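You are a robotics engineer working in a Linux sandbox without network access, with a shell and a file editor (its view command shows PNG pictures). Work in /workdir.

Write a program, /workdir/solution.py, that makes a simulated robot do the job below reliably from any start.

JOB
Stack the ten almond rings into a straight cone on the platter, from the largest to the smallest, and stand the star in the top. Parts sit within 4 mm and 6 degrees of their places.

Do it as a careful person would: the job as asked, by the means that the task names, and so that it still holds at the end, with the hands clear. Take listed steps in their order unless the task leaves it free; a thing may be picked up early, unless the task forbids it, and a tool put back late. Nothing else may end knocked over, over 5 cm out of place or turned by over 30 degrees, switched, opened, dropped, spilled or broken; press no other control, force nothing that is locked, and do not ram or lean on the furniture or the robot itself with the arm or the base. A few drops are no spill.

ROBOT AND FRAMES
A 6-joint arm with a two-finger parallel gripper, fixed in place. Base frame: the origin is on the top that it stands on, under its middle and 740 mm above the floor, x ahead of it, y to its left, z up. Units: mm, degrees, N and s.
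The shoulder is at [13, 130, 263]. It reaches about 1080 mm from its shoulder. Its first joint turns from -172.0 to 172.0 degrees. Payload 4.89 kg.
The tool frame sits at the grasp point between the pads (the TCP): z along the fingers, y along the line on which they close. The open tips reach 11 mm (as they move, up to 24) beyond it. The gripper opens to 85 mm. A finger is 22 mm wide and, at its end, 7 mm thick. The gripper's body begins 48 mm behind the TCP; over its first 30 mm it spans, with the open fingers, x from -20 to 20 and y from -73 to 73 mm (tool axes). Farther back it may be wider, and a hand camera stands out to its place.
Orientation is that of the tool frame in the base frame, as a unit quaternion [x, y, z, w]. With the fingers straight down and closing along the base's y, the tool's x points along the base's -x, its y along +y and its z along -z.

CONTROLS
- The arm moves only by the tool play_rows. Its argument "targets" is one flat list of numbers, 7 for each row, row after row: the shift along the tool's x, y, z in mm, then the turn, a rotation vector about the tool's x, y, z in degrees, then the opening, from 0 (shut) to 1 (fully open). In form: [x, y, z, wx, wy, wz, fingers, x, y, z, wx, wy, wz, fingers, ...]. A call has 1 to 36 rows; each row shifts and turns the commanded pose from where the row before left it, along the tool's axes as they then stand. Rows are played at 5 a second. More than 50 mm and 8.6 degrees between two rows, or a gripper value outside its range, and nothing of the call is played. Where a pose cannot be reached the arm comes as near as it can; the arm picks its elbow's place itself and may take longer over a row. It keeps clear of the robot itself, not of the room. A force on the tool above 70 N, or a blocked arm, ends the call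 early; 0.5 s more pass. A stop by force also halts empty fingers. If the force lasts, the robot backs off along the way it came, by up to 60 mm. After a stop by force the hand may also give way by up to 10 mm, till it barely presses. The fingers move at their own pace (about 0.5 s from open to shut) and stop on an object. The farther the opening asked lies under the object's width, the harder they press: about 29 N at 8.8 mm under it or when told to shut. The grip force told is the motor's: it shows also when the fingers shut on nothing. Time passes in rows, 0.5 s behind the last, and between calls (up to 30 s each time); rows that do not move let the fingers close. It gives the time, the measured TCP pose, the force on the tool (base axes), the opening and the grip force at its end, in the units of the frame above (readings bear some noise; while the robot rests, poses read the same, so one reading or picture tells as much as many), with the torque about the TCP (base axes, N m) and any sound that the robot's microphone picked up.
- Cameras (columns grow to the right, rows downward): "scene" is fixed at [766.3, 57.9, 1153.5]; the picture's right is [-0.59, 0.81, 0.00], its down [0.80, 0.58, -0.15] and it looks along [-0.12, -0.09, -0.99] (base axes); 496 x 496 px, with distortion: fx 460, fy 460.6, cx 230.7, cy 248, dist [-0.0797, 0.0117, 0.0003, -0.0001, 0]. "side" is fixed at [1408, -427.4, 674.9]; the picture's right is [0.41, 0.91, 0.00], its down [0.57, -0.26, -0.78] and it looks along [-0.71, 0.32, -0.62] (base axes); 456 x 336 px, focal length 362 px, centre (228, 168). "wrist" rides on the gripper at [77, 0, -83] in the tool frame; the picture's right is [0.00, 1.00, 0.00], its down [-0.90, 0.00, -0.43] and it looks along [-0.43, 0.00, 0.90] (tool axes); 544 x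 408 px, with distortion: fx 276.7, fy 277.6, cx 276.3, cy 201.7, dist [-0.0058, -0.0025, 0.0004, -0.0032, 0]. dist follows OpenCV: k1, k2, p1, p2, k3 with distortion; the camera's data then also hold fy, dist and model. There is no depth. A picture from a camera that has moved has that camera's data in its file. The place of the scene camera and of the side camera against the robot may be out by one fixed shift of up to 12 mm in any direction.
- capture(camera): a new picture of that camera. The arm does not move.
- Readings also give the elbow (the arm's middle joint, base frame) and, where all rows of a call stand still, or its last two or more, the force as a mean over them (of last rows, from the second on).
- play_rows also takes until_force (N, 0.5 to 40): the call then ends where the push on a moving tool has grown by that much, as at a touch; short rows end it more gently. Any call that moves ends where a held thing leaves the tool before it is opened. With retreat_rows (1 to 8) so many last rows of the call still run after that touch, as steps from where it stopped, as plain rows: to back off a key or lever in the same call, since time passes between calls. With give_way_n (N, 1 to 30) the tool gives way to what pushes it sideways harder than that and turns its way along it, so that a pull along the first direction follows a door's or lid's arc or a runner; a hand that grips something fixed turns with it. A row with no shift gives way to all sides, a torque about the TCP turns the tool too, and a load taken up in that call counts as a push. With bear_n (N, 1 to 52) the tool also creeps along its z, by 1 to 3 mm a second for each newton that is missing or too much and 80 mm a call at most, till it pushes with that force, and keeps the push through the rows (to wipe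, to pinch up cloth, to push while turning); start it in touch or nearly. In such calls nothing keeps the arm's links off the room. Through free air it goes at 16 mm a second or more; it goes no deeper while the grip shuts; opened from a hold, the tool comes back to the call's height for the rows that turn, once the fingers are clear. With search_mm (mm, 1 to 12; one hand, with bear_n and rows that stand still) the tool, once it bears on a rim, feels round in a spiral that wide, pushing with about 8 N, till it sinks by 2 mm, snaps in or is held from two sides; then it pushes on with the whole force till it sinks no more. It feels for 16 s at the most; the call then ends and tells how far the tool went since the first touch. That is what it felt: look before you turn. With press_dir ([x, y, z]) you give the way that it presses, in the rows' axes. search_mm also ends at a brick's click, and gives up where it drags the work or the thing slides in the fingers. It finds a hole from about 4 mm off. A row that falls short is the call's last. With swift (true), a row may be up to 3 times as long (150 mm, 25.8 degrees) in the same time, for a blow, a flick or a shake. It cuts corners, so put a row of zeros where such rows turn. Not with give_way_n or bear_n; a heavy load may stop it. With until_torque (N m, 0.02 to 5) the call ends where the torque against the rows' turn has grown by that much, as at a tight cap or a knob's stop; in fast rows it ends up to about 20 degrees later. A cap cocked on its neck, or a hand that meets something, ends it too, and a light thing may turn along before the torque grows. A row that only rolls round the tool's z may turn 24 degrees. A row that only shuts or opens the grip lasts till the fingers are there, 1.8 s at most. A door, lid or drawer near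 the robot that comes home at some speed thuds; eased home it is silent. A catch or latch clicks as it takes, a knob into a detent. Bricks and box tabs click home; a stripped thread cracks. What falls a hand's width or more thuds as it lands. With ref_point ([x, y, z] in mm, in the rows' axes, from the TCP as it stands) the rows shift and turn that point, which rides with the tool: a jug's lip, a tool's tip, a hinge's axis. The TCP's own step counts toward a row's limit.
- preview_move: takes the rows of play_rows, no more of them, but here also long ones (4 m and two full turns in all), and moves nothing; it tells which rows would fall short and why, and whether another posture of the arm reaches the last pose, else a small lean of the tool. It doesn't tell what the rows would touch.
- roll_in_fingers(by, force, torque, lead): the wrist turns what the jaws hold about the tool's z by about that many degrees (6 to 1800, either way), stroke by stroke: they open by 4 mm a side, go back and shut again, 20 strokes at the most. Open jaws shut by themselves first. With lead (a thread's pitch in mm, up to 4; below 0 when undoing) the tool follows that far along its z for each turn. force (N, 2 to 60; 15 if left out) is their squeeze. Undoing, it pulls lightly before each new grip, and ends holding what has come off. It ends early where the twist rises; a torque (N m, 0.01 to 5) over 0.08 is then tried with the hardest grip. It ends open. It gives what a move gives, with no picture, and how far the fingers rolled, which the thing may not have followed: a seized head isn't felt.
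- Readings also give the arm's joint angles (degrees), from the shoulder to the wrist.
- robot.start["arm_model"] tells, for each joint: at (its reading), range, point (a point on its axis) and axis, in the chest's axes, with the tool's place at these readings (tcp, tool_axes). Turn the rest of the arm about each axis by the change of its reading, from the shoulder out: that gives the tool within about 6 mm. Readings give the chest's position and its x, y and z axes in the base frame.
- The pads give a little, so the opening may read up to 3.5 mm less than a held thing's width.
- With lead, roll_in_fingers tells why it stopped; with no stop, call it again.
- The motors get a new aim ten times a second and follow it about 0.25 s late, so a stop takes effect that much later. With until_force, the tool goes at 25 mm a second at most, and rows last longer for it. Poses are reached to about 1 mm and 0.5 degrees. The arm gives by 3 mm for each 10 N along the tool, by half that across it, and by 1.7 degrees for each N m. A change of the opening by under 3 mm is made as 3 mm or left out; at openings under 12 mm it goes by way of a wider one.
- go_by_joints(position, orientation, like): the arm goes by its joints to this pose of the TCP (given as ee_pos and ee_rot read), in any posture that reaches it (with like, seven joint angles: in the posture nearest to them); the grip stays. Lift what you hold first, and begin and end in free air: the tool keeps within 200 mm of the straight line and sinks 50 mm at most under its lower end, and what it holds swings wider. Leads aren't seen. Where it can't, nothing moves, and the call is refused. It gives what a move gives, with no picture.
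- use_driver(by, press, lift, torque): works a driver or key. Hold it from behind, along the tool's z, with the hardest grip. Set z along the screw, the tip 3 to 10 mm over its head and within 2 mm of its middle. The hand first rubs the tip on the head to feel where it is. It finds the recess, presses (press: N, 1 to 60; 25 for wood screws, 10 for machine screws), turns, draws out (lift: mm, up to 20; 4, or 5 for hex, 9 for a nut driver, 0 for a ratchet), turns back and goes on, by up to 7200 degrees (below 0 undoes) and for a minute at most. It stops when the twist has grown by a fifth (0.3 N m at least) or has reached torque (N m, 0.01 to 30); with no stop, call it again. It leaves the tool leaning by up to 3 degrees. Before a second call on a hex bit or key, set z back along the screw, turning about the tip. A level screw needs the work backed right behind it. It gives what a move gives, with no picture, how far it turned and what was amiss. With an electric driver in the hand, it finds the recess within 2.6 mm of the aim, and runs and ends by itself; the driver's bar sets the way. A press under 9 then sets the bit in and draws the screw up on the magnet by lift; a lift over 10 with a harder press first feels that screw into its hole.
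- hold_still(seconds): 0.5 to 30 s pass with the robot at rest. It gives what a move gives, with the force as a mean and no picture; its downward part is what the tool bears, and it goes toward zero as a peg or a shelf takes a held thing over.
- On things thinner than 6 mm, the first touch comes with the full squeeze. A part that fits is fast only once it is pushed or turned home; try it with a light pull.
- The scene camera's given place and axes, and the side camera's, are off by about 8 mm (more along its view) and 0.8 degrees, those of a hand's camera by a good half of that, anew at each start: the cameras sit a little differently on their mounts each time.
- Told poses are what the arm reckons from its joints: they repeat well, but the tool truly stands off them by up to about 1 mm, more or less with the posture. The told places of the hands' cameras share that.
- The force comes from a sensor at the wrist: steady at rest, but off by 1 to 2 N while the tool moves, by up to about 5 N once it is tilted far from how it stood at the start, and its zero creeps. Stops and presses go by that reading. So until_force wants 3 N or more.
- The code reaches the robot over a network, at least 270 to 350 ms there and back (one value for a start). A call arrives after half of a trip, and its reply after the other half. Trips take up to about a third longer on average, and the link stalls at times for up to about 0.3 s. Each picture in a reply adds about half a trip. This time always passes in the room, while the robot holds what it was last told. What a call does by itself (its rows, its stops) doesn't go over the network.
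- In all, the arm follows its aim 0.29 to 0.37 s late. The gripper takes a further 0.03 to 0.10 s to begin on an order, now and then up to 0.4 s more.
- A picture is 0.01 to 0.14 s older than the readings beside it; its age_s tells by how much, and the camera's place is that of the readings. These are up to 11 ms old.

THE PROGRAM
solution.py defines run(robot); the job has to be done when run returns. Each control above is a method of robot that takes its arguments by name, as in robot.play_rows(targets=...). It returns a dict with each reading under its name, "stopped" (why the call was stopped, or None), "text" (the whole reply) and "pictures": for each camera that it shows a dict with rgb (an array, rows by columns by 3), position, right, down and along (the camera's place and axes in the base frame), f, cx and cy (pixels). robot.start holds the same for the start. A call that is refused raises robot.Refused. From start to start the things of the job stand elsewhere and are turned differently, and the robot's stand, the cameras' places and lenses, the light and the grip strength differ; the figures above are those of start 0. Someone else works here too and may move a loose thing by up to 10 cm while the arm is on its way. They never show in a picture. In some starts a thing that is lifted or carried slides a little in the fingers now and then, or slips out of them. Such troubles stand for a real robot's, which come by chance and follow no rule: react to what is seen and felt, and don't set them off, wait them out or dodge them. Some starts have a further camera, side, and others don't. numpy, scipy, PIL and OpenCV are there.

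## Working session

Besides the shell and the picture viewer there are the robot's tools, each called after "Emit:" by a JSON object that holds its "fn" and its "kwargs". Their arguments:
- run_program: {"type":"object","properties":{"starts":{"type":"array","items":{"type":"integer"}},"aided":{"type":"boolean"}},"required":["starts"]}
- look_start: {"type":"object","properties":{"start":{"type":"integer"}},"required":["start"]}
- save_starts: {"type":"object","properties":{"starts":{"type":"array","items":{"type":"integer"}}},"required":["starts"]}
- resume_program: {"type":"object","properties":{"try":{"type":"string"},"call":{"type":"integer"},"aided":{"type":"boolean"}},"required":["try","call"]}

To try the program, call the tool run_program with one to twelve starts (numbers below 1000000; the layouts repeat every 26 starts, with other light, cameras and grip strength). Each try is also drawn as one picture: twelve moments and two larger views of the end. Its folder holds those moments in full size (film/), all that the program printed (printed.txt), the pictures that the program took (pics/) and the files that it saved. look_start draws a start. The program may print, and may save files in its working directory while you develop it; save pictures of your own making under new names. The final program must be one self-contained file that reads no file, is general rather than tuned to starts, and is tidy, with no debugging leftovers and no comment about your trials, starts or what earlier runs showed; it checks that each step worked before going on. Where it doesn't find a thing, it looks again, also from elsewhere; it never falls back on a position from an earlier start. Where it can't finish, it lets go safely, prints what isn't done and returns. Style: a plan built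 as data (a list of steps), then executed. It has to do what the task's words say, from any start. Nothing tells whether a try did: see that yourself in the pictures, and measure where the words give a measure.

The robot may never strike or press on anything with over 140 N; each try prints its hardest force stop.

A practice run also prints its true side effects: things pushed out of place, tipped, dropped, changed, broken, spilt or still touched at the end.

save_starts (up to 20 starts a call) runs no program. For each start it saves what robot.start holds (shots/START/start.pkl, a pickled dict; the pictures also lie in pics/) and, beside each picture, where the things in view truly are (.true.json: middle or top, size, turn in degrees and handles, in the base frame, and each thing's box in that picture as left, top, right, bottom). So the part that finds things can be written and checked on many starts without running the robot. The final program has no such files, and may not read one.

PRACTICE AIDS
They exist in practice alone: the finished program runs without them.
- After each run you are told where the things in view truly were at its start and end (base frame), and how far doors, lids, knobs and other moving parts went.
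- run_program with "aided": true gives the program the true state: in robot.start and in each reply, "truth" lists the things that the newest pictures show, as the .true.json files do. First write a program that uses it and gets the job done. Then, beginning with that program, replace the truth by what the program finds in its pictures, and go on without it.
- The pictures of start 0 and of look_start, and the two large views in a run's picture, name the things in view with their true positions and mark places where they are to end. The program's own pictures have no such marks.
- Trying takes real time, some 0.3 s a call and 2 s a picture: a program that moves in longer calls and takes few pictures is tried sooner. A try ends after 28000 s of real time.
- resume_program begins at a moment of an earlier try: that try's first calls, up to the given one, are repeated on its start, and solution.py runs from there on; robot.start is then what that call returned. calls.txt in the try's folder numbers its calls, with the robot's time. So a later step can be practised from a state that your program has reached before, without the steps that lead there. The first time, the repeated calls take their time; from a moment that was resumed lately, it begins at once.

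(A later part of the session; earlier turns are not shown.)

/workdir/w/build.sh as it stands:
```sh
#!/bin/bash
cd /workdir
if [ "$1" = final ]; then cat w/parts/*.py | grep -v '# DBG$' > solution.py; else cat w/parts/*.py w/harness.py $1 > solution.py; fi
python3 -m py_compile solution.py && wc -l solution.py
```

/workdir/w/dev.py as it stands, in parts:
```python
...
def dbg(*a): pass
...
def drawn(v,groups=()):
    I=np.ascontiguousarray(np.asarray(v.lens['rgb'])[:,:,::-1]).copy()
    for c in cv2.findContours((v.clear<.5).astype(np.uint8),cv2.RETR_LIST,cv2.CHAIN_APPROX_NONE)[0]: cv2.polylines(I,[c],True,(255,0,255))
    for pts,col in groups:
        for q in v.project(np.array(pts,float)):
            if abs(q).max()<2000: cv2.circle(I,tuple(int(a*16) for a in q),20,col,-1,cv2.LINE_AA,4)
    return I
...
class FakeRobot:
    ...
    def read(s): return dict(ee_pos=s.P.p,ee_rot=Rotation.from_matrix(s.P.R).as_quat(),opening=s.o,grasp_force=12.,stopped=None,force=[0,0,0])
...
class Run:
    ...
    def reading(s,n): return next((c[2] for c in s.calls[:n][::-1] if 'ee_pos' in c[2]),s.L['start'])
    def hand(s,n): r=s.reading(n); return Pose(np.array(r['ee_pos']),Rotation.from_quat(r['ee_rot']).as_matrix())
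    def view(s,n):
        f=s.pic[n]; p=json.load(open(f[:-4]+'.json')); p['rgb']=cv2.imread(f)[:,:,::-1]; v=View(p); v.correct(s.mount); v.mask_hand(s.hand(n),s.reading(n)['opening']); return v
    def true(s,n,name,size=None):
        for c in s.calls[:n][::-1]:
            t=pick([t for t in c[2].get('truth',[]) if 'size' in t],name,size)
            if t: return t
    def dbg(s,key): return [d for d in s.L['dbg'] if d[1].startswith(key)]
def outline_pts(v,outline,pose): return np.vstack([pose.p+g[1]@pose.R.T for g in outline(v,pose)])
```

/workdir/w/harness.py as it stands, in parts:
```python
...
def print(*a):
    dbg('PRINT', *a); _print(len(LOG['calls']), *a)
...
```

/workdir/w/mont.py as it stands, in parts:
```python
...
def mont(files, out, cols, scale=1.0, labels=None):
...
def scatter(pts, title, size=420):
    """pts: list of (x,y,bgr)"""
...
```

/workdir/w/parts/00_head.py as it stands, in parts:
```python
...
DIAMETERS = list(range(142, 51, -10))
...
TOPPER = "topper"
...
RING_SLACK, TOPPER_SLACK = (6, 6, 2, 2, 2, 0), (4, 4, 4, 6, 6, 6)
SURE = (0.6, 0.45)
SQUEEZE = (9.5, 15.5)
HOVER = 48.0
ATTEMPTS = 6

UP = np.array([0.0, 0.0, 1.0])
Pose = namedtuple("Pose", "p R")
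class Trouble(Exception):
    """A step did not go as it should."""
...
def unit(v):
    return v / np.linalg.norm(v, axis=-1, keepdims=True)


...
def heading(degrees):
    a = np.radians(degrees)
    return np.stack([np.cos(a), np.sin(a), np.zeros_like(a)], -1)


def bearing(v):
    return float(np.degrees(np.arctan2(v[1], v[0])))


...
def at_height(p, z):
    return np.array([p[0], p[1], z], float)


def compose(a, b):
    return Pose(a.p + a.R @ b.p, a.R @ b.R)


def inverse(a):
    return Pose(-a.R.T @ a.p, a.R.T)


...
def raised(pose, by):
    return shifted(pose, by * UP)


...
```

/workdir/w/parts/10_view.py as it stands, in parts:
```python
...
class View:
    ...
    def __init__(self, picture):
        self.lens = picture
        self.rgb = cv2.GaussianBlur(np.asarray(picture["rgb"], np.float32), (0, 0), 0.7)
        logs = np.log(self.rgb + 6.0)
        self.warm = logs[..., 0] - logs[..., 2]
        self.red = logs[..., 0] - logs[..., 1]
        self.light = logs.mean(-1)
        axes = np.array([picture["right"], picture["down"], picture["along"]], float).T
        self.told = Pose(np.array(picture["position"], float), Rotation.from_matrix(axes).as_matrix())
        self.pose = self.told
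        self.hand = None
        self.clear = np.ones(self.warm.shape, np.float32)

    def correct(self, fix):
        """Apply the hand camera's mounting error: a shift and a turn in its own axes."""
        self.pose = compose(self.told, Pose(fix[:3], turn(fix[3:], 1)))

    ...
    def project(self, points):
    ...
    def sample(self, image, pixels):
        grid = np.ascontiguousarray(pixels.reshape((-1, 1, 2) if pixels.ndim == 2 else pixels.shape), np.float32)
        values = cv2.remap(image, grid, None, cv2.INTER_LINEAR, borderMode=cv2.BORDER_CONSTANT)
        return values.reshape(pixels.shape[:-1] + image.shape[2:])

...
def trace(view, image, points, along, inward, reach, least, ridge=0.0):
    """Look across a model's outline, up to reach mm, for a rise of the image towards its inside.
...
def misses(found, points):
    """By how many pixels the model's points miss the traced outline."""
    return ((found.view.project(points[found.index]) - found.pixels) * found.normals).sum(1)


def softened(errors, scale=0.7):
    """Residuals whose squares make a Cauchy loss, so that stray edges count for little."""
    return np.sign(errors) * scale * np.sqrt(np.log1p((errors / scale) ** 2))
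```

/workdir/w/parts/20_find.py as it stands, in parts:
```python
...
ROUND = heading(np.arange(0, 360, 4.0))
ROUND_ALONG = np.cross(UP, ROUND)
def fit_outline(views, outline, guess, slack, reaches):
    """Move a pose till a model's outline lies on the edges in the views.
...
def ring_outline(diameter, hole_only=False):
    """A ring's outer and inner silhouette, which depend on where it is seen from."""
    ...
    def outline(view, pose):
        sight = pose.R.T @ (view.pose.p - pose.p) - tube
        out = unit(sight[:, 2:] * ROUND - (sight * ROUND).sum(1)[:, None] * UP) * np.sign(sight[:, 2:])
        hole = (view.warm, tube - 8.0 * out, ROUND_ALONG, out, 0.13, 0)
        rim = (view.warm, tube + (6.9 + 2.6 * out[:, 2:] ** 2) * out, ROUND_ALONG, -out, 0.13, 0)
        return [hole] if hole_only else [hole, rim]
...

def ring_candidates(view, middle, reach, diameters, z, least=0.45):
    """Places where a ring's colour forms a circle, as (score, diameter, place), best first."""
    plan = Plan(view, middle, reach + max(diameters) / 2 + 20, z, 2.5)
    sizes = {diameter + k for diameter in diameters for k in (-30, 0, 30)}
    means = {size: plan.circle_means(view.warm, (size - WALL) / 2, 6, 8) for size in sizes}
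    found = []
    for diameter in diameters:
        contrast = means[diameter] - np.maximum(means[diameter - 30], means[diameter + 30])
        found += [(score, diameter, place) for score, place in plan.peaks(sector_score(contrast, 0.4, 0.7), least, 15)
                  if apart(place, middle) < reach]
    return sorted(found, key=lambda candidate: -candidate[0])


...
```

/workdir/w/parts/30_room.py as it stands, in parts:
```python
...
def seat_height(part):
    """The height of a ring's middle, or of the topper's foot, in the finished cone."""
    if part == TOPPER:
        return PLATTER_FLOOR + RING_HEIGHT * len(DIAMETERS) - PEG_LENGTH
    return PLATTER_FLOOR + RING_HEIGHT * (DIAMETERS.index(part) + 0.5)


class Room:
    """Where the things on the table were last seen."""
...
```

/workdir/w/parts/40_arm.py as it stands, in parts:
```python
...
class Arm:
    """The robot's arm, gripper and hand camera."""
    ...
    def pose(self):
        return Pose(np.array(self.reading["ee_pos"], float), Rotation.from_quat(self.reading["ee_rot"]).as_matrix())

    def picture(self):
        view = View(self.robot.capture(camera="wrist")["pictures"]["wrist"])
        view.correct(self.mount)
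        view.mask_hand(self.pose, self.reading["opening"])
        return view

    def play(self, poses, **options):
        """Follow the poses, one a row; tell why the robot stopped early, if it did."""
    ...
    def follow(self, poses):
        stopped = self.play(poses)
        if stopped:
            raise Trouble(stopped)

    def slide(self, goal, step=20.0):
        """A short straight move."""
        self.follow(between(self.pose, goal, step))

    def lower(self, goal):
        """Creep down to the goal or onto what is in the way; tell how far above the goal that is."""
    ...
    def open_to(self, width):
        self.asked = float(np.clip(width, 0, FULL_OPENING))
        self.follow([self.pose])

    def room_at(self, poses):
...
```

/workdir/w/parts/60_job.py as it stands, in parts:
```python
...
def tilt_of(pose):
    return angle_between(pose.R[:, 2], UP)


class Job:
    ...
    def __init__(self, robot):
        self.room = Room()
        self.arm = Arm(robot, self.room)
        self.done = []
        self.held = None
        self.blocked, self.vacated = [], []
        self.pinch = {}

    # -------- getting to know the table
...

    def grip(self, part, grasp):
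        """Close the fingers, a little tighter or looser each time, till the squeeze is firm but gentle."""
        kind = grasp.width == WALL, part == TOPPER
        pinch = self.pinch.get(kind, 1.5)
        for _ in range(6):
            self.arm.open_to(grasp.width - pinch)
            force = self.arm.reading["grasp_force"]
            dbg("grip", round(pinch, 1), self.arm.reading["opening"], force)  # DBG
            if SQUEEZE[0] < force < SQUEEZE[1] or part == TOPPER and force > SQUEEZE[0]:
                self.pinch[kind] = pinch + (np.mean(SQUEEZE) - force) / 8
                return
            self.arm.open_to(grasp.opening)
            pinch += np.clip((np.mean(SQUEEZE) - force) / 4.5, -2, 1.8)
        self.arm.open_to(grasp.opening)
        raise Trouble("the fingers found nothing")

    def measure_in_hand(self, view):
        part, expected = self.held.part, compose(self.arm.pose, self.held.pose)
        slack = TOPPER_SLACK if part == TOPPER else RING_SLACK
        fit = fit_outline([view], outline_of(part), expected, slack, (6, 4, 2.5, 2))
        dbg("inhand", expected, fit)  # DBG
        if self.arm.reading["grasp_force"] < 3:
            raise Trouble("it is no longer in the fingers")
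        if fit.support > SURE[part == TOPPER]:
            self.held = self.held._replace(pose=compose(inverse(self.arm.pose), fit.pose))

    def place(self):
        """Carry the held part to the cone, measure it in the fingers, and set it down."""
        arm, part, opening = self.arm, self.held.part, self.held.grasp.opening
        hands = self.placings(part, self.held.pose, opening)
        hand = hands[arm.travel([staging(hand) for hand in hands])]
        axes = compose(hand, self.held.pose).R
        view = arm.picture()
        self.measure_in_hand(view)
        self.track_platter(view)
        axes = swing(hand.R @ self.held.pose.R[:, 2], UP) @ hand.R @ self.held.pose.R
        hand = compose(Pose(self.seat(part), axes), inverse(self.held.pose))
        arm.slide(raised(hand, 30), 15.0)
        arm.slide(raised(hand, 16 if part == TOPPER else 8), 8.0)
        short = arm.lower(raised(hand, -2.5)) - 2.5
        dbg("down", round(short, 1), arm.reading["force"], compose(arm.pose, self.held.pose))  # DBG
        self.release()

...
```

View /workdir/w/m1.png

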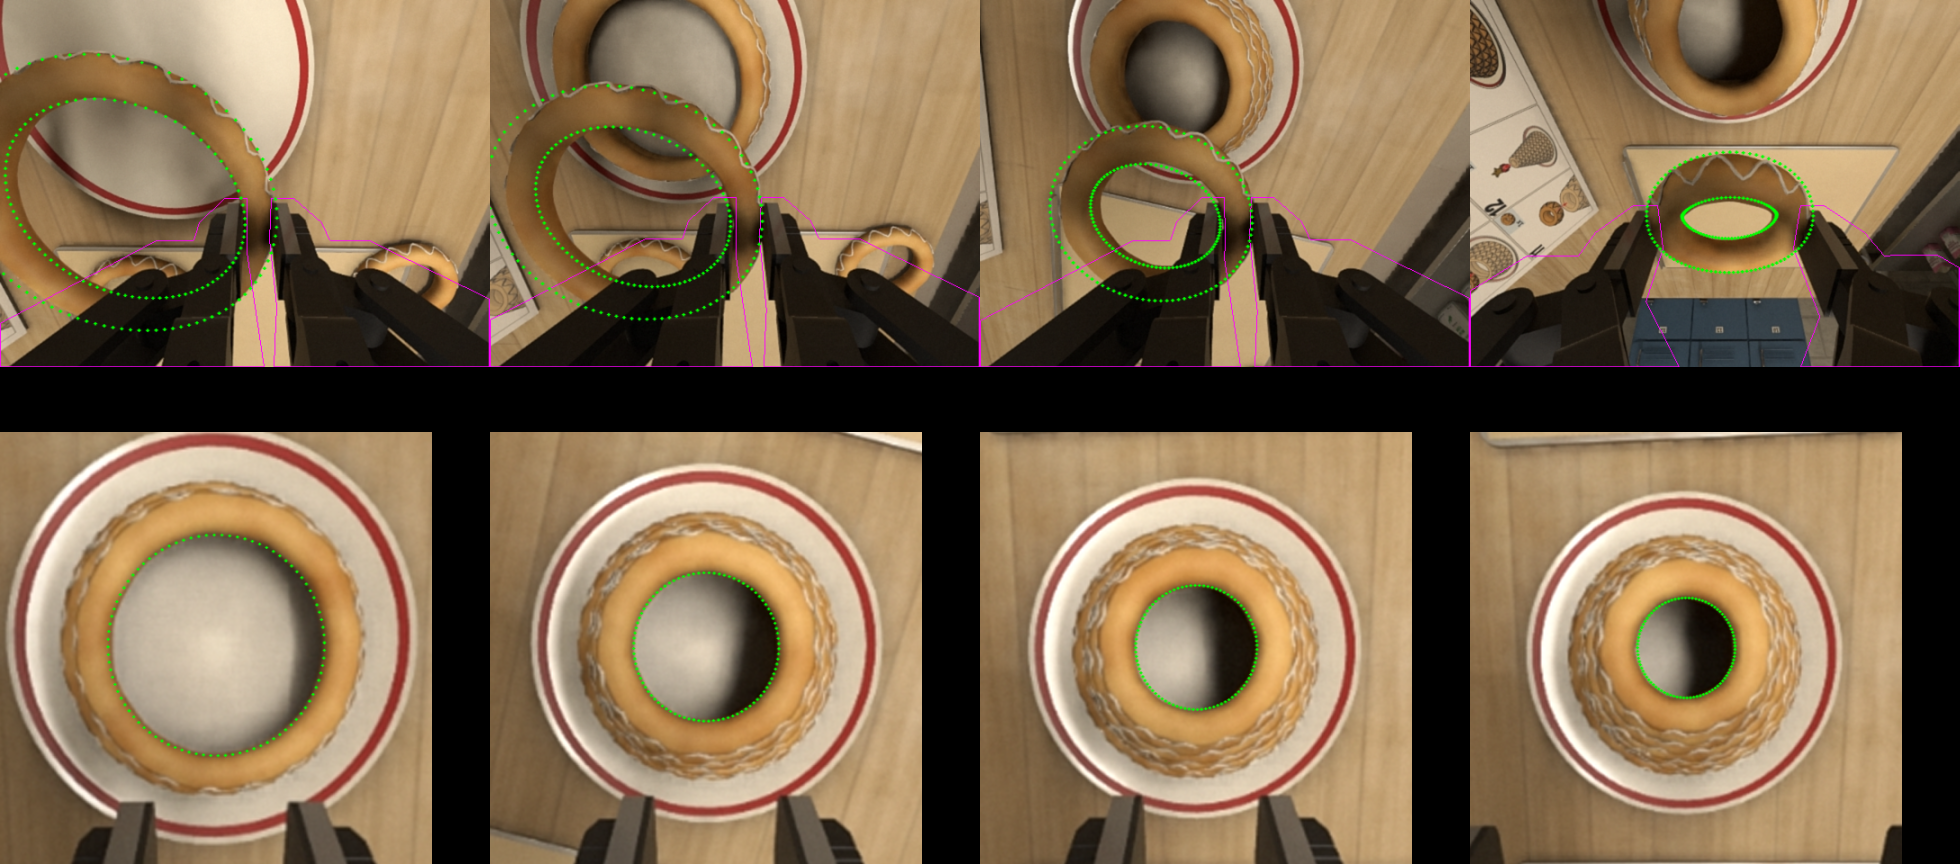

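```bash
cd /workdir; cat > w/t11.py <<'E'
exec(open('/workdir/w/dev.py').read())
r=Run('52'); ims=[]
for n,D,c in ((186,92,(533,-136)),(277,72,(531,-133))):
    v=r.view(n); P=at_height(c,seat_height(D)); right=bearing(v.pose.R[:,0])
    for a in (0,90,180,270):
        s=np.arange(-8,8.01,.25); pts=[]
        dirs=heading(right+a+np.linspace(-10,10,9)); px=v.project(P+dirs[:,None]*((D-30)/2+s)[None,:,None])
        rgb=v.sample(np.asarray(v.lens['rgb'],np.float32),px).mean(0); w=v.sample(v.warm,px).mean(0)
        for k,col in enumerate(((0,0,255),(0,160,0),(255,0,0))): pts+=[(x,y,col) for x,y in zip(s,rgb[:,k])]
        pts+=[(x,y*150,(0,0,0)) for x,y in zip(s,w)]+[(0,0,(0,0,0))]
        ims.append(scatter(pts,'%d %d'%(D,a),400))
v=r.view(179); I=np.clip(v.warm*170,0,255).astype(np.uint8); ims.append(cv2.cvtColor(I,cv2.COLOR_GRAY2BGR)[:400,:400]); ims.append(np.ascontiguousarray(v.lens['rgb'][:400,:400,::-1]))
v=r.view(95); I=np.clip(v.warm*170,0,255).astype(np.uint8); ims.append(cv2.cvtColor(I,cv2.COLOR_GRAY2BGR)[:400,:400]); ims.append(np.ascontiguousarray(v.lens['rgb'][:400,:400,::-1]))
mont(ims,'w/m1.png',4,1)
E
python3 w/t11.py
```

```text
(no output)
```

View /workdir/w/m1.png

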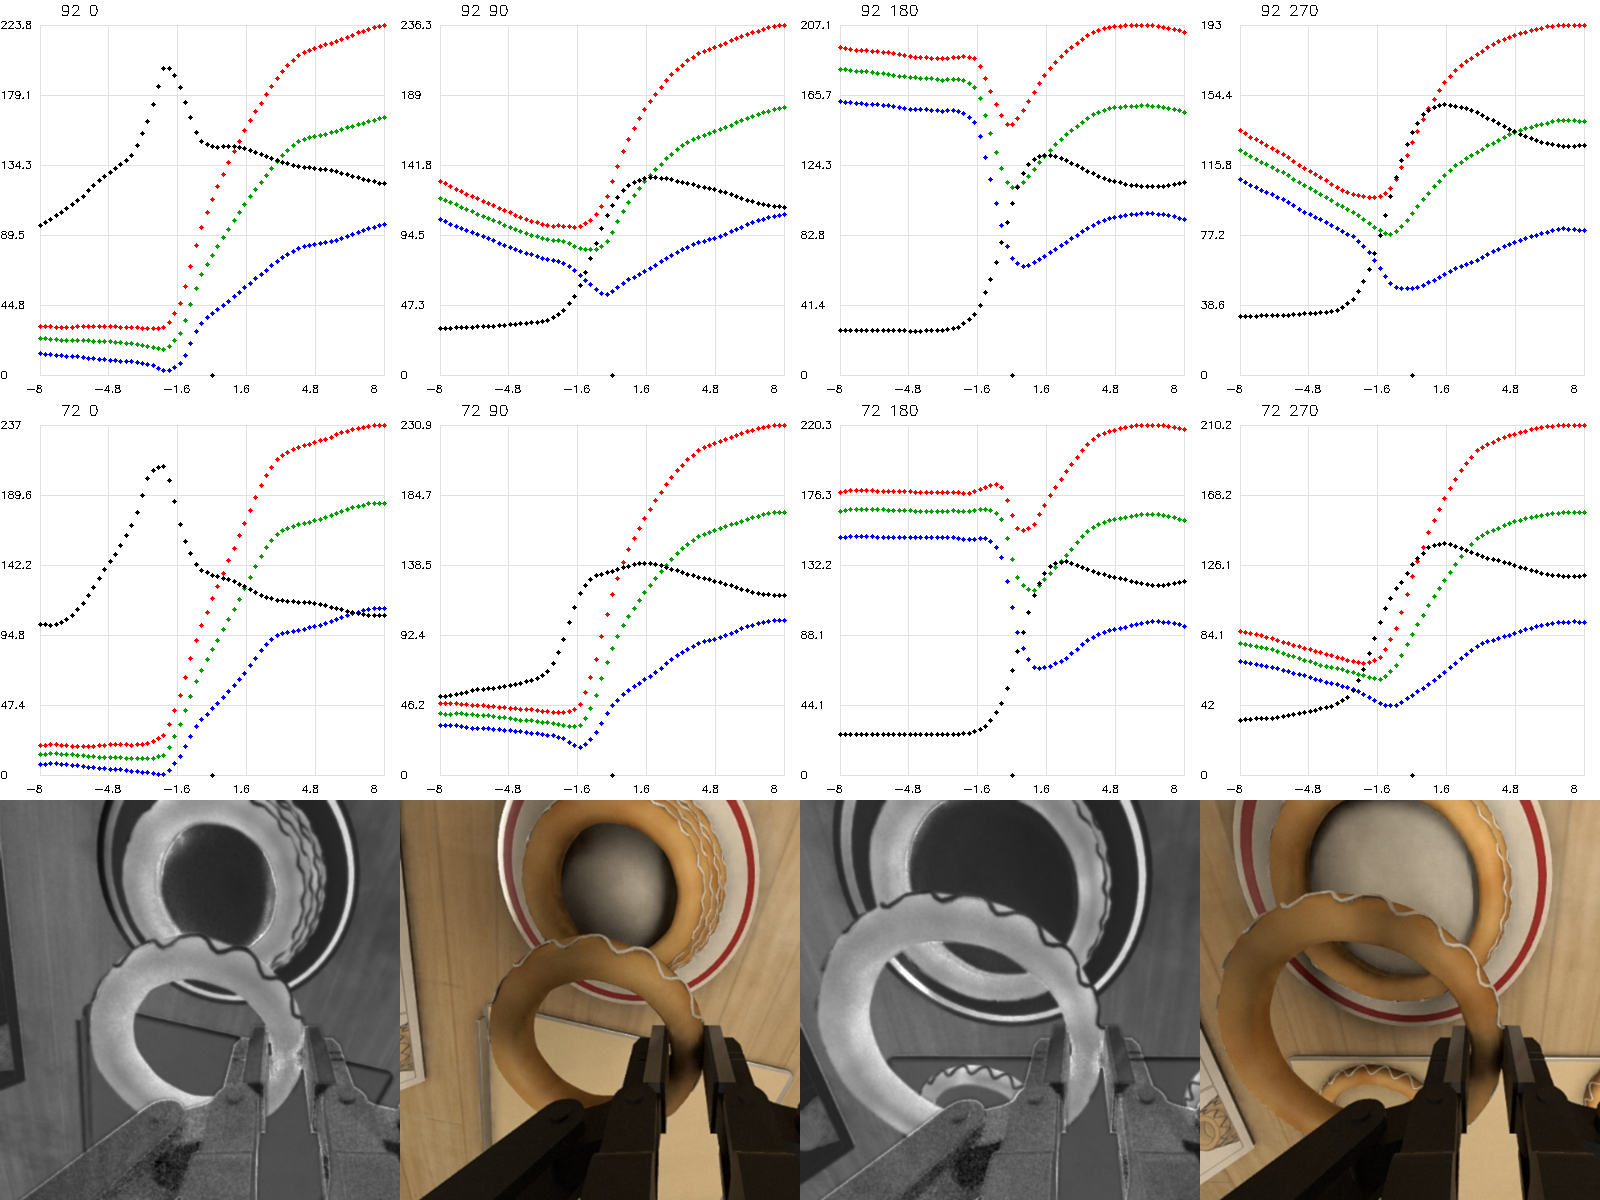

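```bash
cd /workdir; cat > w/t11.py <<'E'
exec(open('/workdir/w/dev.py').read())
r=Run('52'); ims=[]
S=[]
for key,col in (('inhand',(0,0,255)),('hover',(0,160,0)),('meas',(255,0,0))):
    for d in r.dbg(key):
        n=d[0]
        if n not in r.pic or n<50: continue
        D=DIAMETERS[sum(1 for m in (63,83,103,121,169,232,250) if n>m)]
        t=r.true(n,'alm',D); c=np.array(t['centre'],float)
        if t['tilt']>1: continue
        if key!='inhand': c[2]=10.5
        S.append((key,col,r.view(n),D,c))
for off in (6,50):
  for sel in ('inhand','hover','meas'):
    pts=[]
    for key,col,v,D,c in S:
        if key!=sel: continue
        img=np.log(v.rgb[...,0]+off)-np.log(v.rgb[...,2]+off)
        tube=c+(D-15)/2*ROUND; sight=v.pose.p-tube; out=unit(sight[:,2:]*ROUND-(sight*ROUND).sum(1)[:,None]*UP)
        for sg in (1,-1):
            n=sg*out; f=trace(v,img,tube+7.5*n,ROUND_ALONG,-n,4,0.1)
            if len(f.index)==0: continue
            m0=misses(f,tube+7.5*n); m1=misses(f,tube+8.5*n); h=7.5-m0/(m1-m0)
            th=np.degrees(np.arctan2(n[:,2],(n*ROUND).sum(1)))[f.index]
            pts+=[((a+90)%360-90,b,col) for a,b in zip(th,h) if 3<b<12]
    th=np.arange(-90,270,4.); a=np.radians(th); 
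    pts+=[(x,(6.9+2.6*np.sin(y)**2 if x<90 else 8)-1.3*np.sin(y),(0,0,0)) for x,y in zip(th,a)]
    ims.append(scatter(pts,'%s %d'%(sel,off),600))
mont(ims,'w/m1.png',3,1)
E
python3 w/t11.py
```

```text
(no output)
```

View /workdir/w/m1.png

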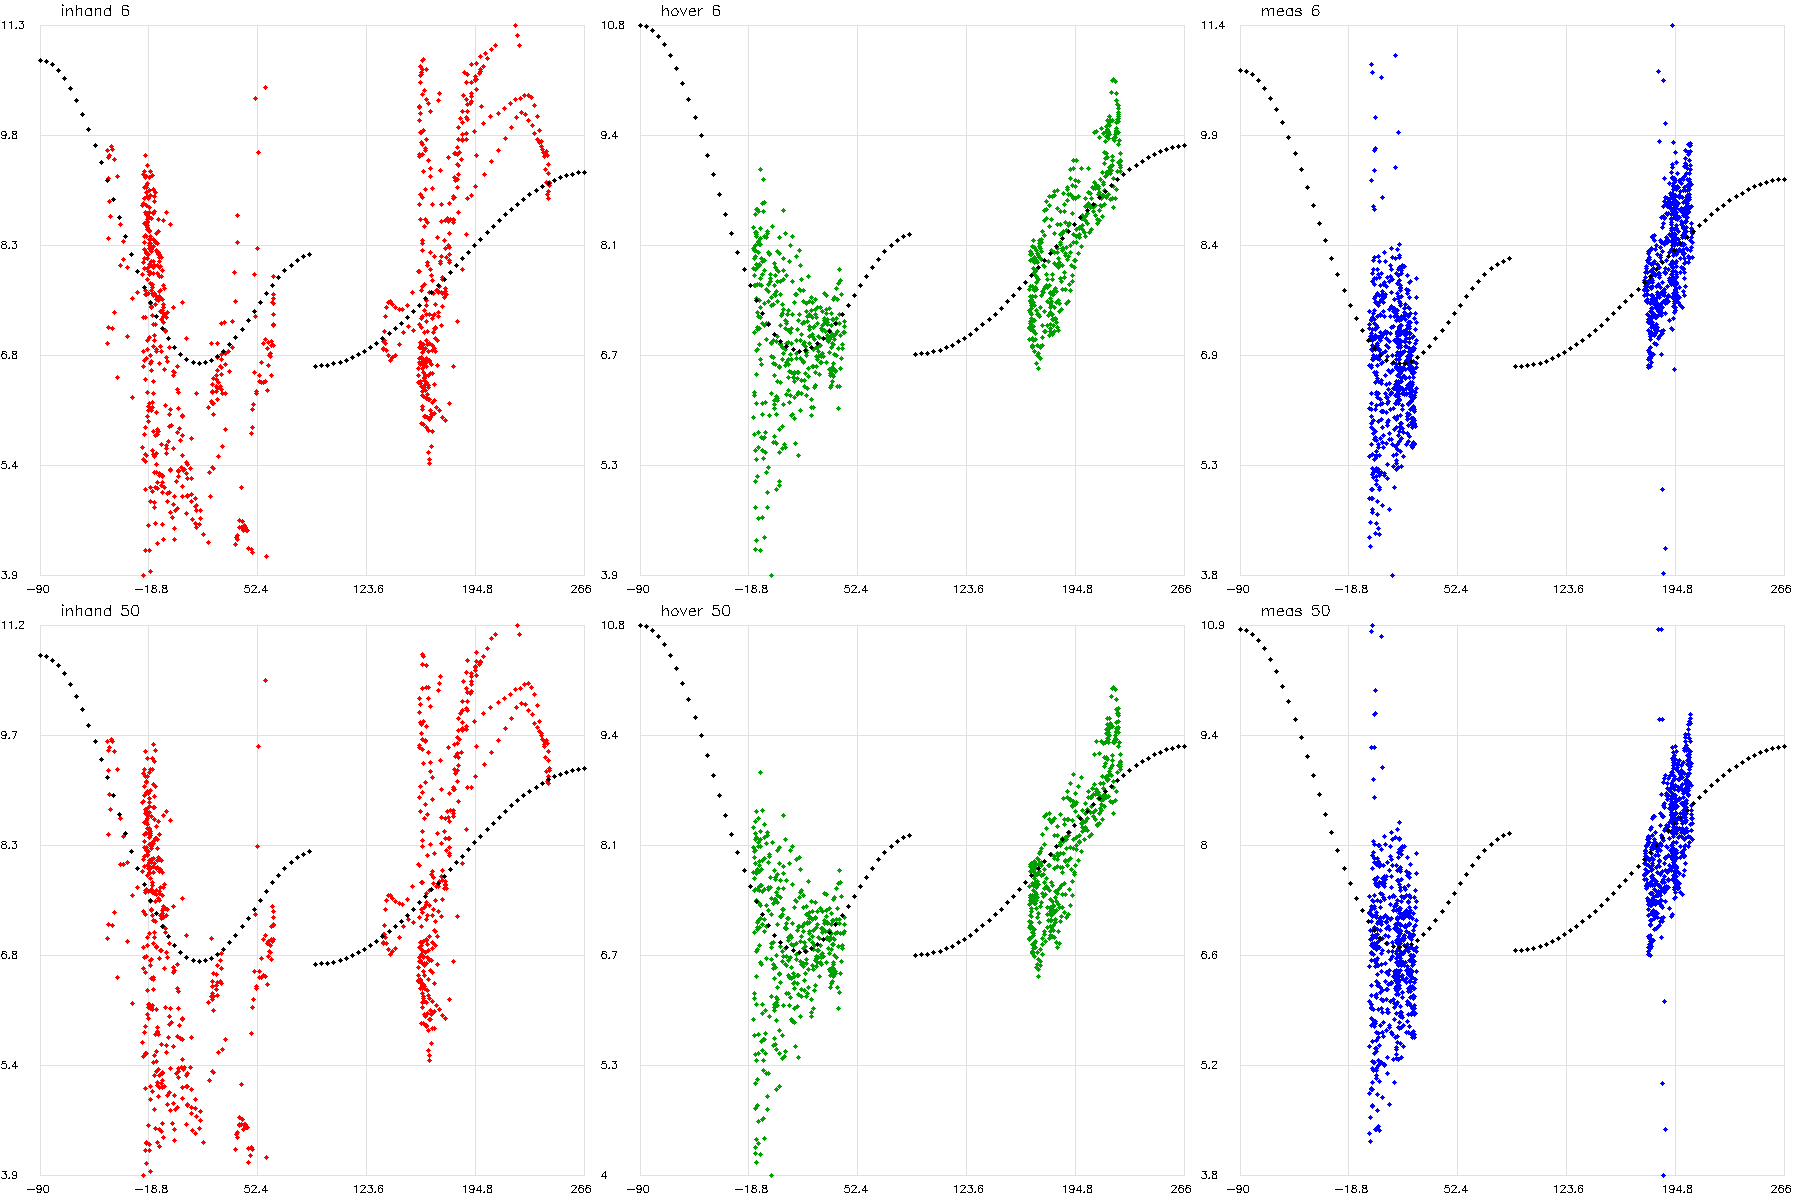

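```bash
cd /workdir; cat > w/t12.py <<'E'
exec(open('/workdir/w/dev.py').read())
r=Run('52'); P=np.array([533.7,-135.1,0]); band=89.3*ROUND+12.4*UP
V=[r.view(n) for n in list(r.pic)[:62]]
tr=[trace(v,v.red,P+band,ROUND_ALONG,-ROUND,4,0.08,5) for v in V]; tr=[t for t in tr if len(t.index)>15]
lens0=dict(V[0].lens)
def res(x,mode):
    out=[]
    for t in tr:
        v=t.view; v.correct(x[:6]); L=dict(v.lens)
        e=np.zeros(8); e[mode]=x[9:]
        L['f']=lens0['f']*(1+e[0]/100); L['fy']=lens0['fy']*(1+e[0]/100); L['cx']=lens0['cx']+e[1]; L['cy']=lens0['cy']+e[2]; L['dist']=np.array(lens0['dist'])+[e[3]/100,e[4]/100,e[5]/100,e[6]/100,0]; v.lens=L
        out.append(misses(t,P+x[6:9]+(89.3+e[7])*ROUND+12.4*UP))
    return np.concatenate(out)
for mode in ([],[7],[0,7],[0,1,2,7],[0,1,2,3,4,5,6,7]):
    x=least_squares(lambda x:softened(res(x,mode),.5),np.r_[r.mount,np.zeros(3+len(mode))]).x; e=res(x,mode); print(mode,x,'med %.3f'%np.median(abs(e)),len(e))
e=res(np.r_[r.mount,0,0,-.15],[]); px=np.vstack([t.pixels for t in tr]); nm=np.vstack([t.normals for t in tr]); rad=px-[276,202]; rr=np.linalg.norm(rad,axis=1); c=(nm*rad).sum(1)/rr
for a in range(0,330,40):
    m=(rr>a)&(rr<a+40)&(abs(c)>.7)
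    if m.sum(): print(a,m.sum(),'%.2f'%np.median(e[m]/c[m]))
E
python3 w/t12.py
```

```text
[] [-3.64  7.49  9.07  0.03 -0.23  0.06 -0.12 -0.02  0.24] med 0.133 3025
[7] [-3.62  7.62  8.7   0.04 -0.23  0.07 -0.13 -0.03  0.2   0.16] med 0.128 3025
[0, 7] [-3.62  7.6   8.83  0.03 -0.23  0.06 -0.13 -0.03  0.19 -0.08  0.18] med 0.127 3025
[0, 1, 2, 7] [-3.63  7.62  9.22  0.27 -0.39  0.06 -0.13 -0.03  0.32 -0.08 -0.87 -1.21  0.15] med 0.119 3025
[0, 1, 2, 3, 4, 5, 6, 7] [-3.72  7.61  9.52  0.51  0.05  0.14 -0.13 -0.03  0.33 -0.06  1.3  -2.35 -0.52  0.2  -0.19  0.16  0.09] med 0.118 3025
0 138 0.08
40 340 0.07
80 650 0.01
120 668 -0.06
160 91 -0.06
200 69 0.67
240 77 1.02
280 3 0.92
```

```bash
cd /workdir; sed -n '172,178p' runs/010_start52/calls.txt; cat > w/ex6.py <<'E'
def dev_run(robot):
    arm = Arm(robot, Room()); arm.asked = 27
    def snap(): arm.picture(); dbg('snap', arm.pose, arm.reading['opening'], arm.reading['grasp_force'])
    arm.open_to(27); snap()
    arm.open_to(12.2); snap()
    arm.slide(raised(arm.pose, 12), 12); snap()
    arm.slide(raised(arm.pose, 60), 12); snap()
    robot.hold_still(seconds=5); snap()
    arm.slide(raised(arm.pose, -65), 12); arm.lower(raised(arm.pose, -10)); snap()
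    arm.open_to(27); snap()
    arm.slide(raised(arm.pose, 60), 12); snap()
E
w/build.sh w/ex6.py
```

```text
172 315.1 s play_rows
173 315.4 s capture
174 316.8 s play_rows
175 321.5 s play_rows
176 322.9 s play_rows
177 324.8 s play_rows
178 327.5 s play_rows
1229 solution.py
```

Emit:
{"fn": "resume_program", "kwargs": {"try": "010_start52", "call": 175, "aided": true}}

```text
start 52: the program ran to its end; ended at 345 s after 17 calls; force stops 0; side effects: none; picture: runs/011_start52/film.png
truly, at the start (base frame, mm): red rimmed platter middle [534.0, -135.0, 7.0], turned 142.0 degrees; almond ring middle [760.0, -407.0, 10.0], turned 135.0 degrees; almond ring middle [257.0, 80.0, 10.0], turned 174.0 degrees; almond ring middle [477.0, 95.0, 10.0], turned -149.0 degrees; almond ring middle [642.0, -303.0, 10.0], turned -114.0 degrees; almond ring middle [369.0, -30.0, 10.0], turned -75.0 degrees; almond ring middle [793.0, -117.0, 10.0], turned 167.0 degrees; almond ring middle [366.0, 174.0, 10.0], turned -1.0 degrees; almond ring middle [970.0, -298.0, 10.0], turned 92.0 degrees; almond ring middle [760.0, -407.0, 10.0], turned 71.0 degrees; almond ring middle [257.0, 80.0, 10.0], turned 110.0 degrees; star topper middle [470.0, 237.0, 33.0], turned 132.0 degrees; lined cookie sheet middle [764.0, -304.0, 7.0], turned 135.0 degrees; leaflet middle [368.0, -348.0, 133.0], turned 133.0 degrees; lined cookie sheet middle [361.0, 86.0, 7.0], turned 137.0 degrees
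truly, at the end (base frame, mm): red rimmed platter middle [534.0, -135.0, 7.0], turned 142.0 degrees; almond ring middle [534.0, -135.0, 14.0], turned 151.0 degrees; almond ring middle [535.0, -136.0, 27.0], turned 160.0 degrees; almond ring middle [536.0, -135.0, 40.0], turned -179.0 degrees; almond ring middle [535.0, -136.0, 53.0], turned -99.0 degrees; almond ring middle [534.0, -136.0, 66.0], turned -75.0 degrees; almond ring middle [793.0, -116.0, 10.0], turned 166.0 degrees; almond ring middle [366.0, 174.0, 10.0], turned -1.0 degrees; almond ring middle [970.0, -298.0, 10.0], turned 92.0 degrees; almond ring middle [760.0, -407.0, 10.0], turned 71.0 degrees; almond ring middle [257.0, 80.0, 10.0], turned 110.0 degrees; star topper middle [470.0, 237.0, 33.0], turned 132.0 degrees; lined cookie sheet middle [764.0, -304.0, 7.0], turned 135.0 degrees
```

```bash
cd /workdir; cat runs/011_start52/dbg.txt; ls runs/011_start52/pics | grep png | tr '\n' ' '; cat > w/t13.py <<'E'
exec(open('/workdir/w/dev.py').read())
r0=Run('runs/010_start52'); r=Run('runs/011_start52'); r.mount=r0.mount; ims=[]
fs=sorted(glob.glob(r.d+'/pics/*wrist.png'))[-8:]; r.pic=dict(zip([k+1 for k,c in enumerate(r.calls) if c[0]=='capture'],fs))
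for n in r.pic:
    v=r.view(n); t=r.true(n,'alm',92); P=Pose(np.array(t['centre'],float)+[0,0,.3],np.eye(3)); f=fit_outline([v],ring_outline(92),P,RING_SLACK,(4,3,2))
    print(n,t['centre'],t['tilt'],t['size'],f.pose.p,round(tilt_of(f.pose),1),round(f.support,2))
    ims.append(drawn(v,[(outline_pts(v,ring_outline(92),P),(0,255,0))])[100:380,30:340])
mont(ims,'w/m1.png',4,1.5)
E
python3 w/t13.py
```

```text
2 snap [803.6 -80.1 29.8] t179.4 27.2 0.2
4 snap [803.6 -80.1 29.8] t179.4 15.7 11.6
6 snap [803.3 -80.0 42.4] t179.5 15.7 10.9
8 snap [803.0 -80.0 101.9] t179.4 15.7 11.9
10 snap [803.0 -80.0 101.9] t179.4 15.7 11.9
12 low [-0.40 0.10 2.0] [0.20 -0.80 0.10] row's line, as far along as the tool got
13 snap [803.2 -79.8 29.1] t179.4 15.7 11.7
15 snap [803.3 -79.9 29.2] t179.4 27.5 0.1
17 snap [803.0 -79.8 89.7] t179.5 27.5 0.1
211_wrist.png 214_wrist.png 216_wrist.png 218_wrist.png 220_wrist.png 223_wrist.png 226_wrist.png 228_wrist.png 2 [793.0, -117.0, 10.0] 0 [92.0, 92.0, 13.0] [ 793.06 -117.29   10.58] 0.6 0.66
4 [794.0, -117.0, 11.0] 0 [92.0, 92.0, 13.0] [ 794.74 -115.68    7.79] 1.2 0.62
6 [793.0, -117.0, 23.0] 0 [92.0, 92.0, 13.0] [ 794.43 -115.39   19.62] 1.4 0.59
8 [793.0, -116.0, 82.0] 0 [92.0, 92.0, 13.0] [ 793.59 -116.08   79.18] 2.5 0.72
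10 [793.0, -116.0, 82.0] 0 [92.0, 92.0, 13.0] [ 793.47 -116.03   78.99] 2.4 0.75
13 [793.0, -116.0, 11.0] 1 [92.0, 92.0, 13.0] [ 793.84 -115.36    7.19] 1.2 0.69
15 [793.0, -116.0, 10.0] 0 [92.0, 92.0, 13.0] [ 792.36 -115.96   10.28] 0.7 0.68
17 [793.0, -116.0, 10.0] 0 [92.0, 92.0, 13.0] [ 792.53 -116.31   10.09] 0.5 0.86
```

View /workdir/w/m1.png

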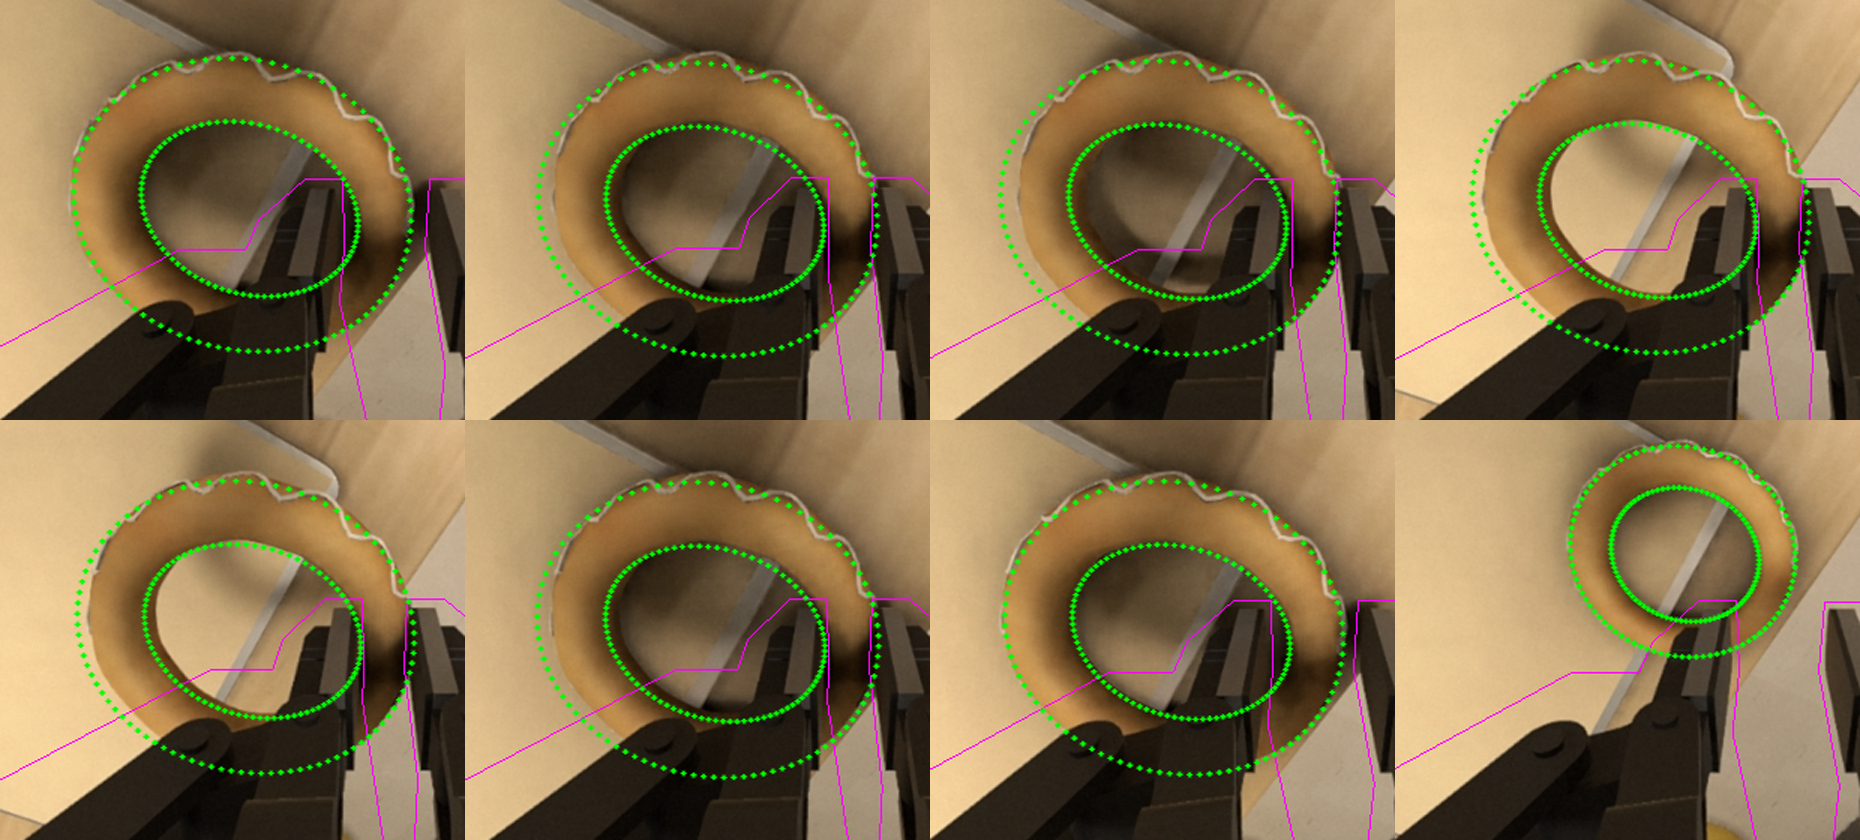

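```bash
cd /workdir; cat > w/t13.py <<'E'
exec(open('/workdir/w/dev.py').read())
r=Run('runs/010_start52')
for d in r.dbg('inhand'):
    n=d[0]; D=DIAMETERS[sum(1 for m in (63,83,103,121,169,232,250) if n>m)]
    v=r.view(n); H=r.hand(n); t=r.true(n,'alm',D); c=np.array(t['centre'],float); c[2]=d[2][1][0][2]
    A=np.column_stack([np.cross(H.R[:,1],UP),H.R[:,1],UP]); G=ring_outline(D)(v,Pose(c,np.eye(3)))
    def pts(x,p): return c+((p@A)*(1+x[:3]/D)+[x[3],x[4],0])@A.T
    x=np.zeros(5)
    for reach in (6,4,2.5):
        tr=[(trace(v,im,pts(x,p),al,inw,reach,le),p) for im,p,al,inw,le,_ in G]
        f=lambda x:np.concatenate([misses(t_,pts(x,p)) for t_,p in tr])
        x=least_squares(lambda x:np.r_[softened(f(x),1),x/10],x).x
    print(D,'F',r.reading(n)['grasp_force'],'side %.0f'%((H.p-c)@A[:,1]),'dx dy dz',x[:3],'off',x[3:],'sup %.2f'%((abs(f(x))<1.3).sum()/sum(t_.tried for t_,_ in tr)),'exp',(d[2][1][0]-c)@A)
E
python3 w/t13.py
```

```text
142 F 10.2 side 63 dx dy dz [ 1.01 -8.35 -1.17] off [-0.92  3.07] sup 0.76 exp [-1.15  0.7   0.  ]
132 F 13.0 side 58 dx dy dz [ 0.85 -8.76  4.97] off [-0.15  3.84] sup 0.79 exp [-0.47 -0.66  0.  ]
122 F 10.3 side 53 dx dy dz [ 1.88 -8.39  8.49] off [0.19 3.89] sup 0.75 exp [-0.26 -0.6   0.  ]
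112 F 14.3 side 48 dx dy dz [-0.68 -6.68  8.36] off [-0.42  2.85] sup 0.69 exp [-0.38  0.14  0.  ]
102 F 10.8 side 42 dx dy dz [ 0.29 -4.9   9.79] off [-0.7   1.78] sup 0.82 exp [ 0.61 -0.67  0.  ]
102 F 12.1 side 43 dx dy dz [-0.12 -6.41  7.83] off [-1.18  2.1 ] sup 0.77 exp [-0.38 -0.17  0.  ]
102 F 14.7 side 43 dx dy dz [-0.05 -6.29  7.9 ] off [-1.32  2.63] sup 0.81 exp [-0.77 -0.58  0.  ]
92 F 11.7 side 37 dx dy dz [ 0.76 -4.51  6.42] off [-0.67  1.65] sup 0.79 exp [-0.02 -1.34  0.  ]
92 F 15.1 side 38 dx dy dz [ 0.06 -5.77  6.84] off [-1.62  2.15] sup 0.77 exp [-0.09 -0.78  0.  ]
92 F 11.7 side 38 dx dy dz [-0.14 -5.34  6.86] off [-1.1   2.44] sup 0.76 exp [-0.23 -0.62  0.  ]
92 F 11.5 side 38 dx dy dz [ 0.16 -5.07  8.38] off [-0.72  1.81] sup 0.77 exp [ 0.41 -1.22  0.  ]
82 F 14.8 side 32 dx dy dz [-1.5  -4.38  5.05] off [-1.01  1.36] sup 0.82 exp [ 0.91 -1.4   0.  ]
72 F 9.8 side -0 dx dy dz [ 0.2  -2.92  0.58] off [ 0.39 -0.34] sup 0.80 exp [-1.02  0.16  0.  ]
```

```bash
cd /workdir; python3 - <<'E'
p='/workdir/w/parts/10_view.py'; s=open(p).read()
s=s.replace('''        self.light = logs.mean(-1)
''','''        self.light = logs.mean(-1)
        damped = np.log(self.rgb + 0.35 * np.percentile(self.rgb[..., 0], 80))
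        self.crust = damped[..., 0] - damped[..., 2]
''')
open(p,'w').write(s)
p='/workdir/w/parts/20_find.py'; s=open(p).read()
s=s.replace("hole = (view.warm, tube - 8.0 * out, ROUND_ALONG, out, 0.13, 0)","hole = (view.crust, tube - 8.0 * out, ROUND_ALONG, out, 0.075, 0)")
s=s.replace("rim = (view.warm, tube + (6.9 + 2.6 * out[:, 2:] ** 2) * out, ROUND_ALONG, -out, 0.13, 0)","rim = (view.crust, tube + (6.9 + 2.6 * out[:, 2:] ** 2) * out, ROUND_ALONG, -out, 0.075, 0)")
s=s.replace('''def ring_candidates''','''def squashed(outline, hand, share):
    """The outline of a soft part that the fingers have shortened by a share along their closing line."""
    def in_grip(view, pose):
        grip = compose(inverse(pose), hand)
        closing = grip.R[:, 1]
        return [(image, points - share * np.outer((points - grip.p) @ closing, closing), *rest)
                for image, points, *rest in outline(view, pose)]
    return in_grip


def ring_candidates''')
open(p,'w').write(s)
p='/workdir/w/parts/40_arm.py'; s=open(p).read()
s=s.replace('''        self.follow([self.pose])
''','''        self.play([self.pose])
''')
open(p,'w').write(s)
p='/workdir/w/parts/60_job.py'; s=open(p).read()
a=s.index("    def grip(self"); b=s.index("    def place(self")
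s=s[:a]+'''    def grip(self, part, grasp):
        """Close the fingers, a little tighter or looser each time, till the squeeze is firm but gentle."""
        pinch, stiffness = (4.5, 2.5) if grasp.width == part else (2.3, 4.5)
        for _ in range(6):
            self.arm.open_to(grasp.width - pinch)
            force = self.arm.reading["grasp_force"]
            dbg("grip", round(pinch, 1), self.arm.reading["opening"], force)  # DBG
            if SQUEEZE[0] < force < SQUEEZE[1] or part == TOPPER and force > SQUEEZE[0]:
                return
            self.arm.open_to(grasp.opening)
            pinch += np.clip((np.mean(SQUEEZE) - force) / stiffness, -2.0, 9.0 / stiffness)
        raise Trouble("the fingers found nothing")

    def measure_in_hand(self, view):
        part, hand = self.held.part, self.arm.pose
        expected = compose(hand, self.held.pose)
        if self.arm.reading["grasp_force"] < 3:
            raise Trouble("it is no longer in the fingers")
        if part == TOPPER:
            outline, slack = topper_outline, TOPPER_SLACK
        else:
            outline, slack = squashed(ring_outline(part), hand, 0.04 if self.held.grasp.width == part else 0.058), RING_SLACK
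        fit = fit_outline([view], outline, expected, slack, (6, 4, 2.5, 2))
        dbg("inhand", expected, fit)  # DBG
        if fit.support > SURE[part == TOPPER] and np.linalg.norm(fit.pose.p - expected.p) > 3:
            self.held = self.held._replace(pose=compose(inverse(hand), fit.pose))

'''+s[b:]
s=s.replace("        self.pinch = {}\n","").replace("        axes = compose(hand, self.held.pose).R\n","")
open(p,'w').write(s)
p='/workdir/w/parts/00_head.py'; s=open(p).read()
s=s.replace("SQUEEZE = (9.5, 15.5)\nHOVER = 48.0\n","SQUEEZE = (9.5, 16.5)\n")
open(p,'w').write(s)
E
cat > w/t13.py <<'E'
exec(open('/workdir/w/dev.py').read())
r=Run('runs/010_start52')
for d in r.dbg('inhand'):
    n=d[0]; D=DIAMETERS[sum(1 for m in (63,83,103,121,169,232,250) if n>m)]
    v=r.view(n); H=r.hand(n); t=r.true(n,'alm',D); E=Pose(*d[2][1])
    f=fit_outline([v],squashed(ring_outline(D),H,.04 if D==72 else .058),E,RING_SLACK,(6,4,2.5,2))
    print(D,'fit-true',(f.pose.p-t['centre'])@H.R,'exp-true',(E.p-t['centre'])@H.R,'tilt %.1f s %.2f'%(tilt_of(f.pose),f.support))
for d in r.dbg('check'):
    n=d[0]; D=DIAMETERS[sum(1 for m in (63,83,103,121,169,232,250) if n>m)]
    v=r.view(n); t=r.true(n,'alm',D); f=fit_outline([v],ring_outline(D,True),Pose(at_height([533.7,-135],seat_height(D)),np.eye(3)),(10,10,0,0,0,0),(8,4,2.5))
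    print(D,(f.pose.p-t['centre'])[:2],round(f.support,2),end='; ')
E
python3 w/t13.py
```

```text
142 fit-true [ 1.24 -0.57  0.93] exp-true [1.15 0.71 1.02] tilt 0.4 s 0.78
132 fit-true [ 0.52 -0.1   0.75] exp-true [ 0.44 -0.66  0.17] tilt 1.3 s 0.76
122 fit-true [0.1  0.92 0.93] exp-true [ 0.26 -0.61  0.7 ] tilt 0.5 s 0.64
112 fit-true [0.27 0.36 0.19] exp-true [0.38 0.14 0.06] tilt 1.0 s 0.63
102 fit-true [ 1.32  0.02 -0.84] exp-true [-0.61 -0.67  0.27] tilt 1.6 s 0.71
102 fit-true [ 1.32  0.   -0.69] exp-true [ 0.38 -0.17 -0.3 ] tilt 1.4 s 0.71
102 fit-true [ 1.49  0.5  -0.41] exp-true [ 0.77 -0.58 -0.06] tilt 1.1 s 0.69
92 fit-true [ 1.43 -0.11 -0.88] exp-true [ 0.02 -1.34  0.25] tilt 0.5 s 0.79
92 fit-true [ 1.68  0.05 -0.48] exp-true [ 0.09 -0.78 -0.43] tilt 0.7 s 0.80
92 fit-true [ 1.29  0.51 -0.66] exp-true [ 0.23 -0.62 -0.31] tilt 1.0 s 0.77
92 fit-true [ 1.04 -0.06 -0.9 ] exp-true [-0.41 -1.22 -0.4 ] tilt 0.8 s 0.79
82 fit-true [ 0.75 -0.3   0.07] exp-true [-0.91 -1.4  -0.03] tilt 1.9 s 0.79
72 fit-true [ 0.05 -0.31  0.41] exp-true [1.19 0.16 0.28] tilt 0.8 s 0.76
142 [-0.65  0.91] 0.97; 132 [-0.91 -0.59] 1.0; 122 [-0.12  0.5 ] 0.88; 112 [-1.07  0.18] 1.0; 102 [-1.29 -0.36] 1.0; 102 [-0.13 -0.22] 0.98; 102 [-0.71 -0.4 ] 0.98; 92 [-0.37 -0.38] 1.0; 92 [-0.5  -1.02] 1.0; 92 [-0.67 -1.05] 1.0; 92 [-1.26 -0.47] 1.0; 82 [-0.51 -1.01] 1.0; 72 [-0.59 -0.87] 1.0; 
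```

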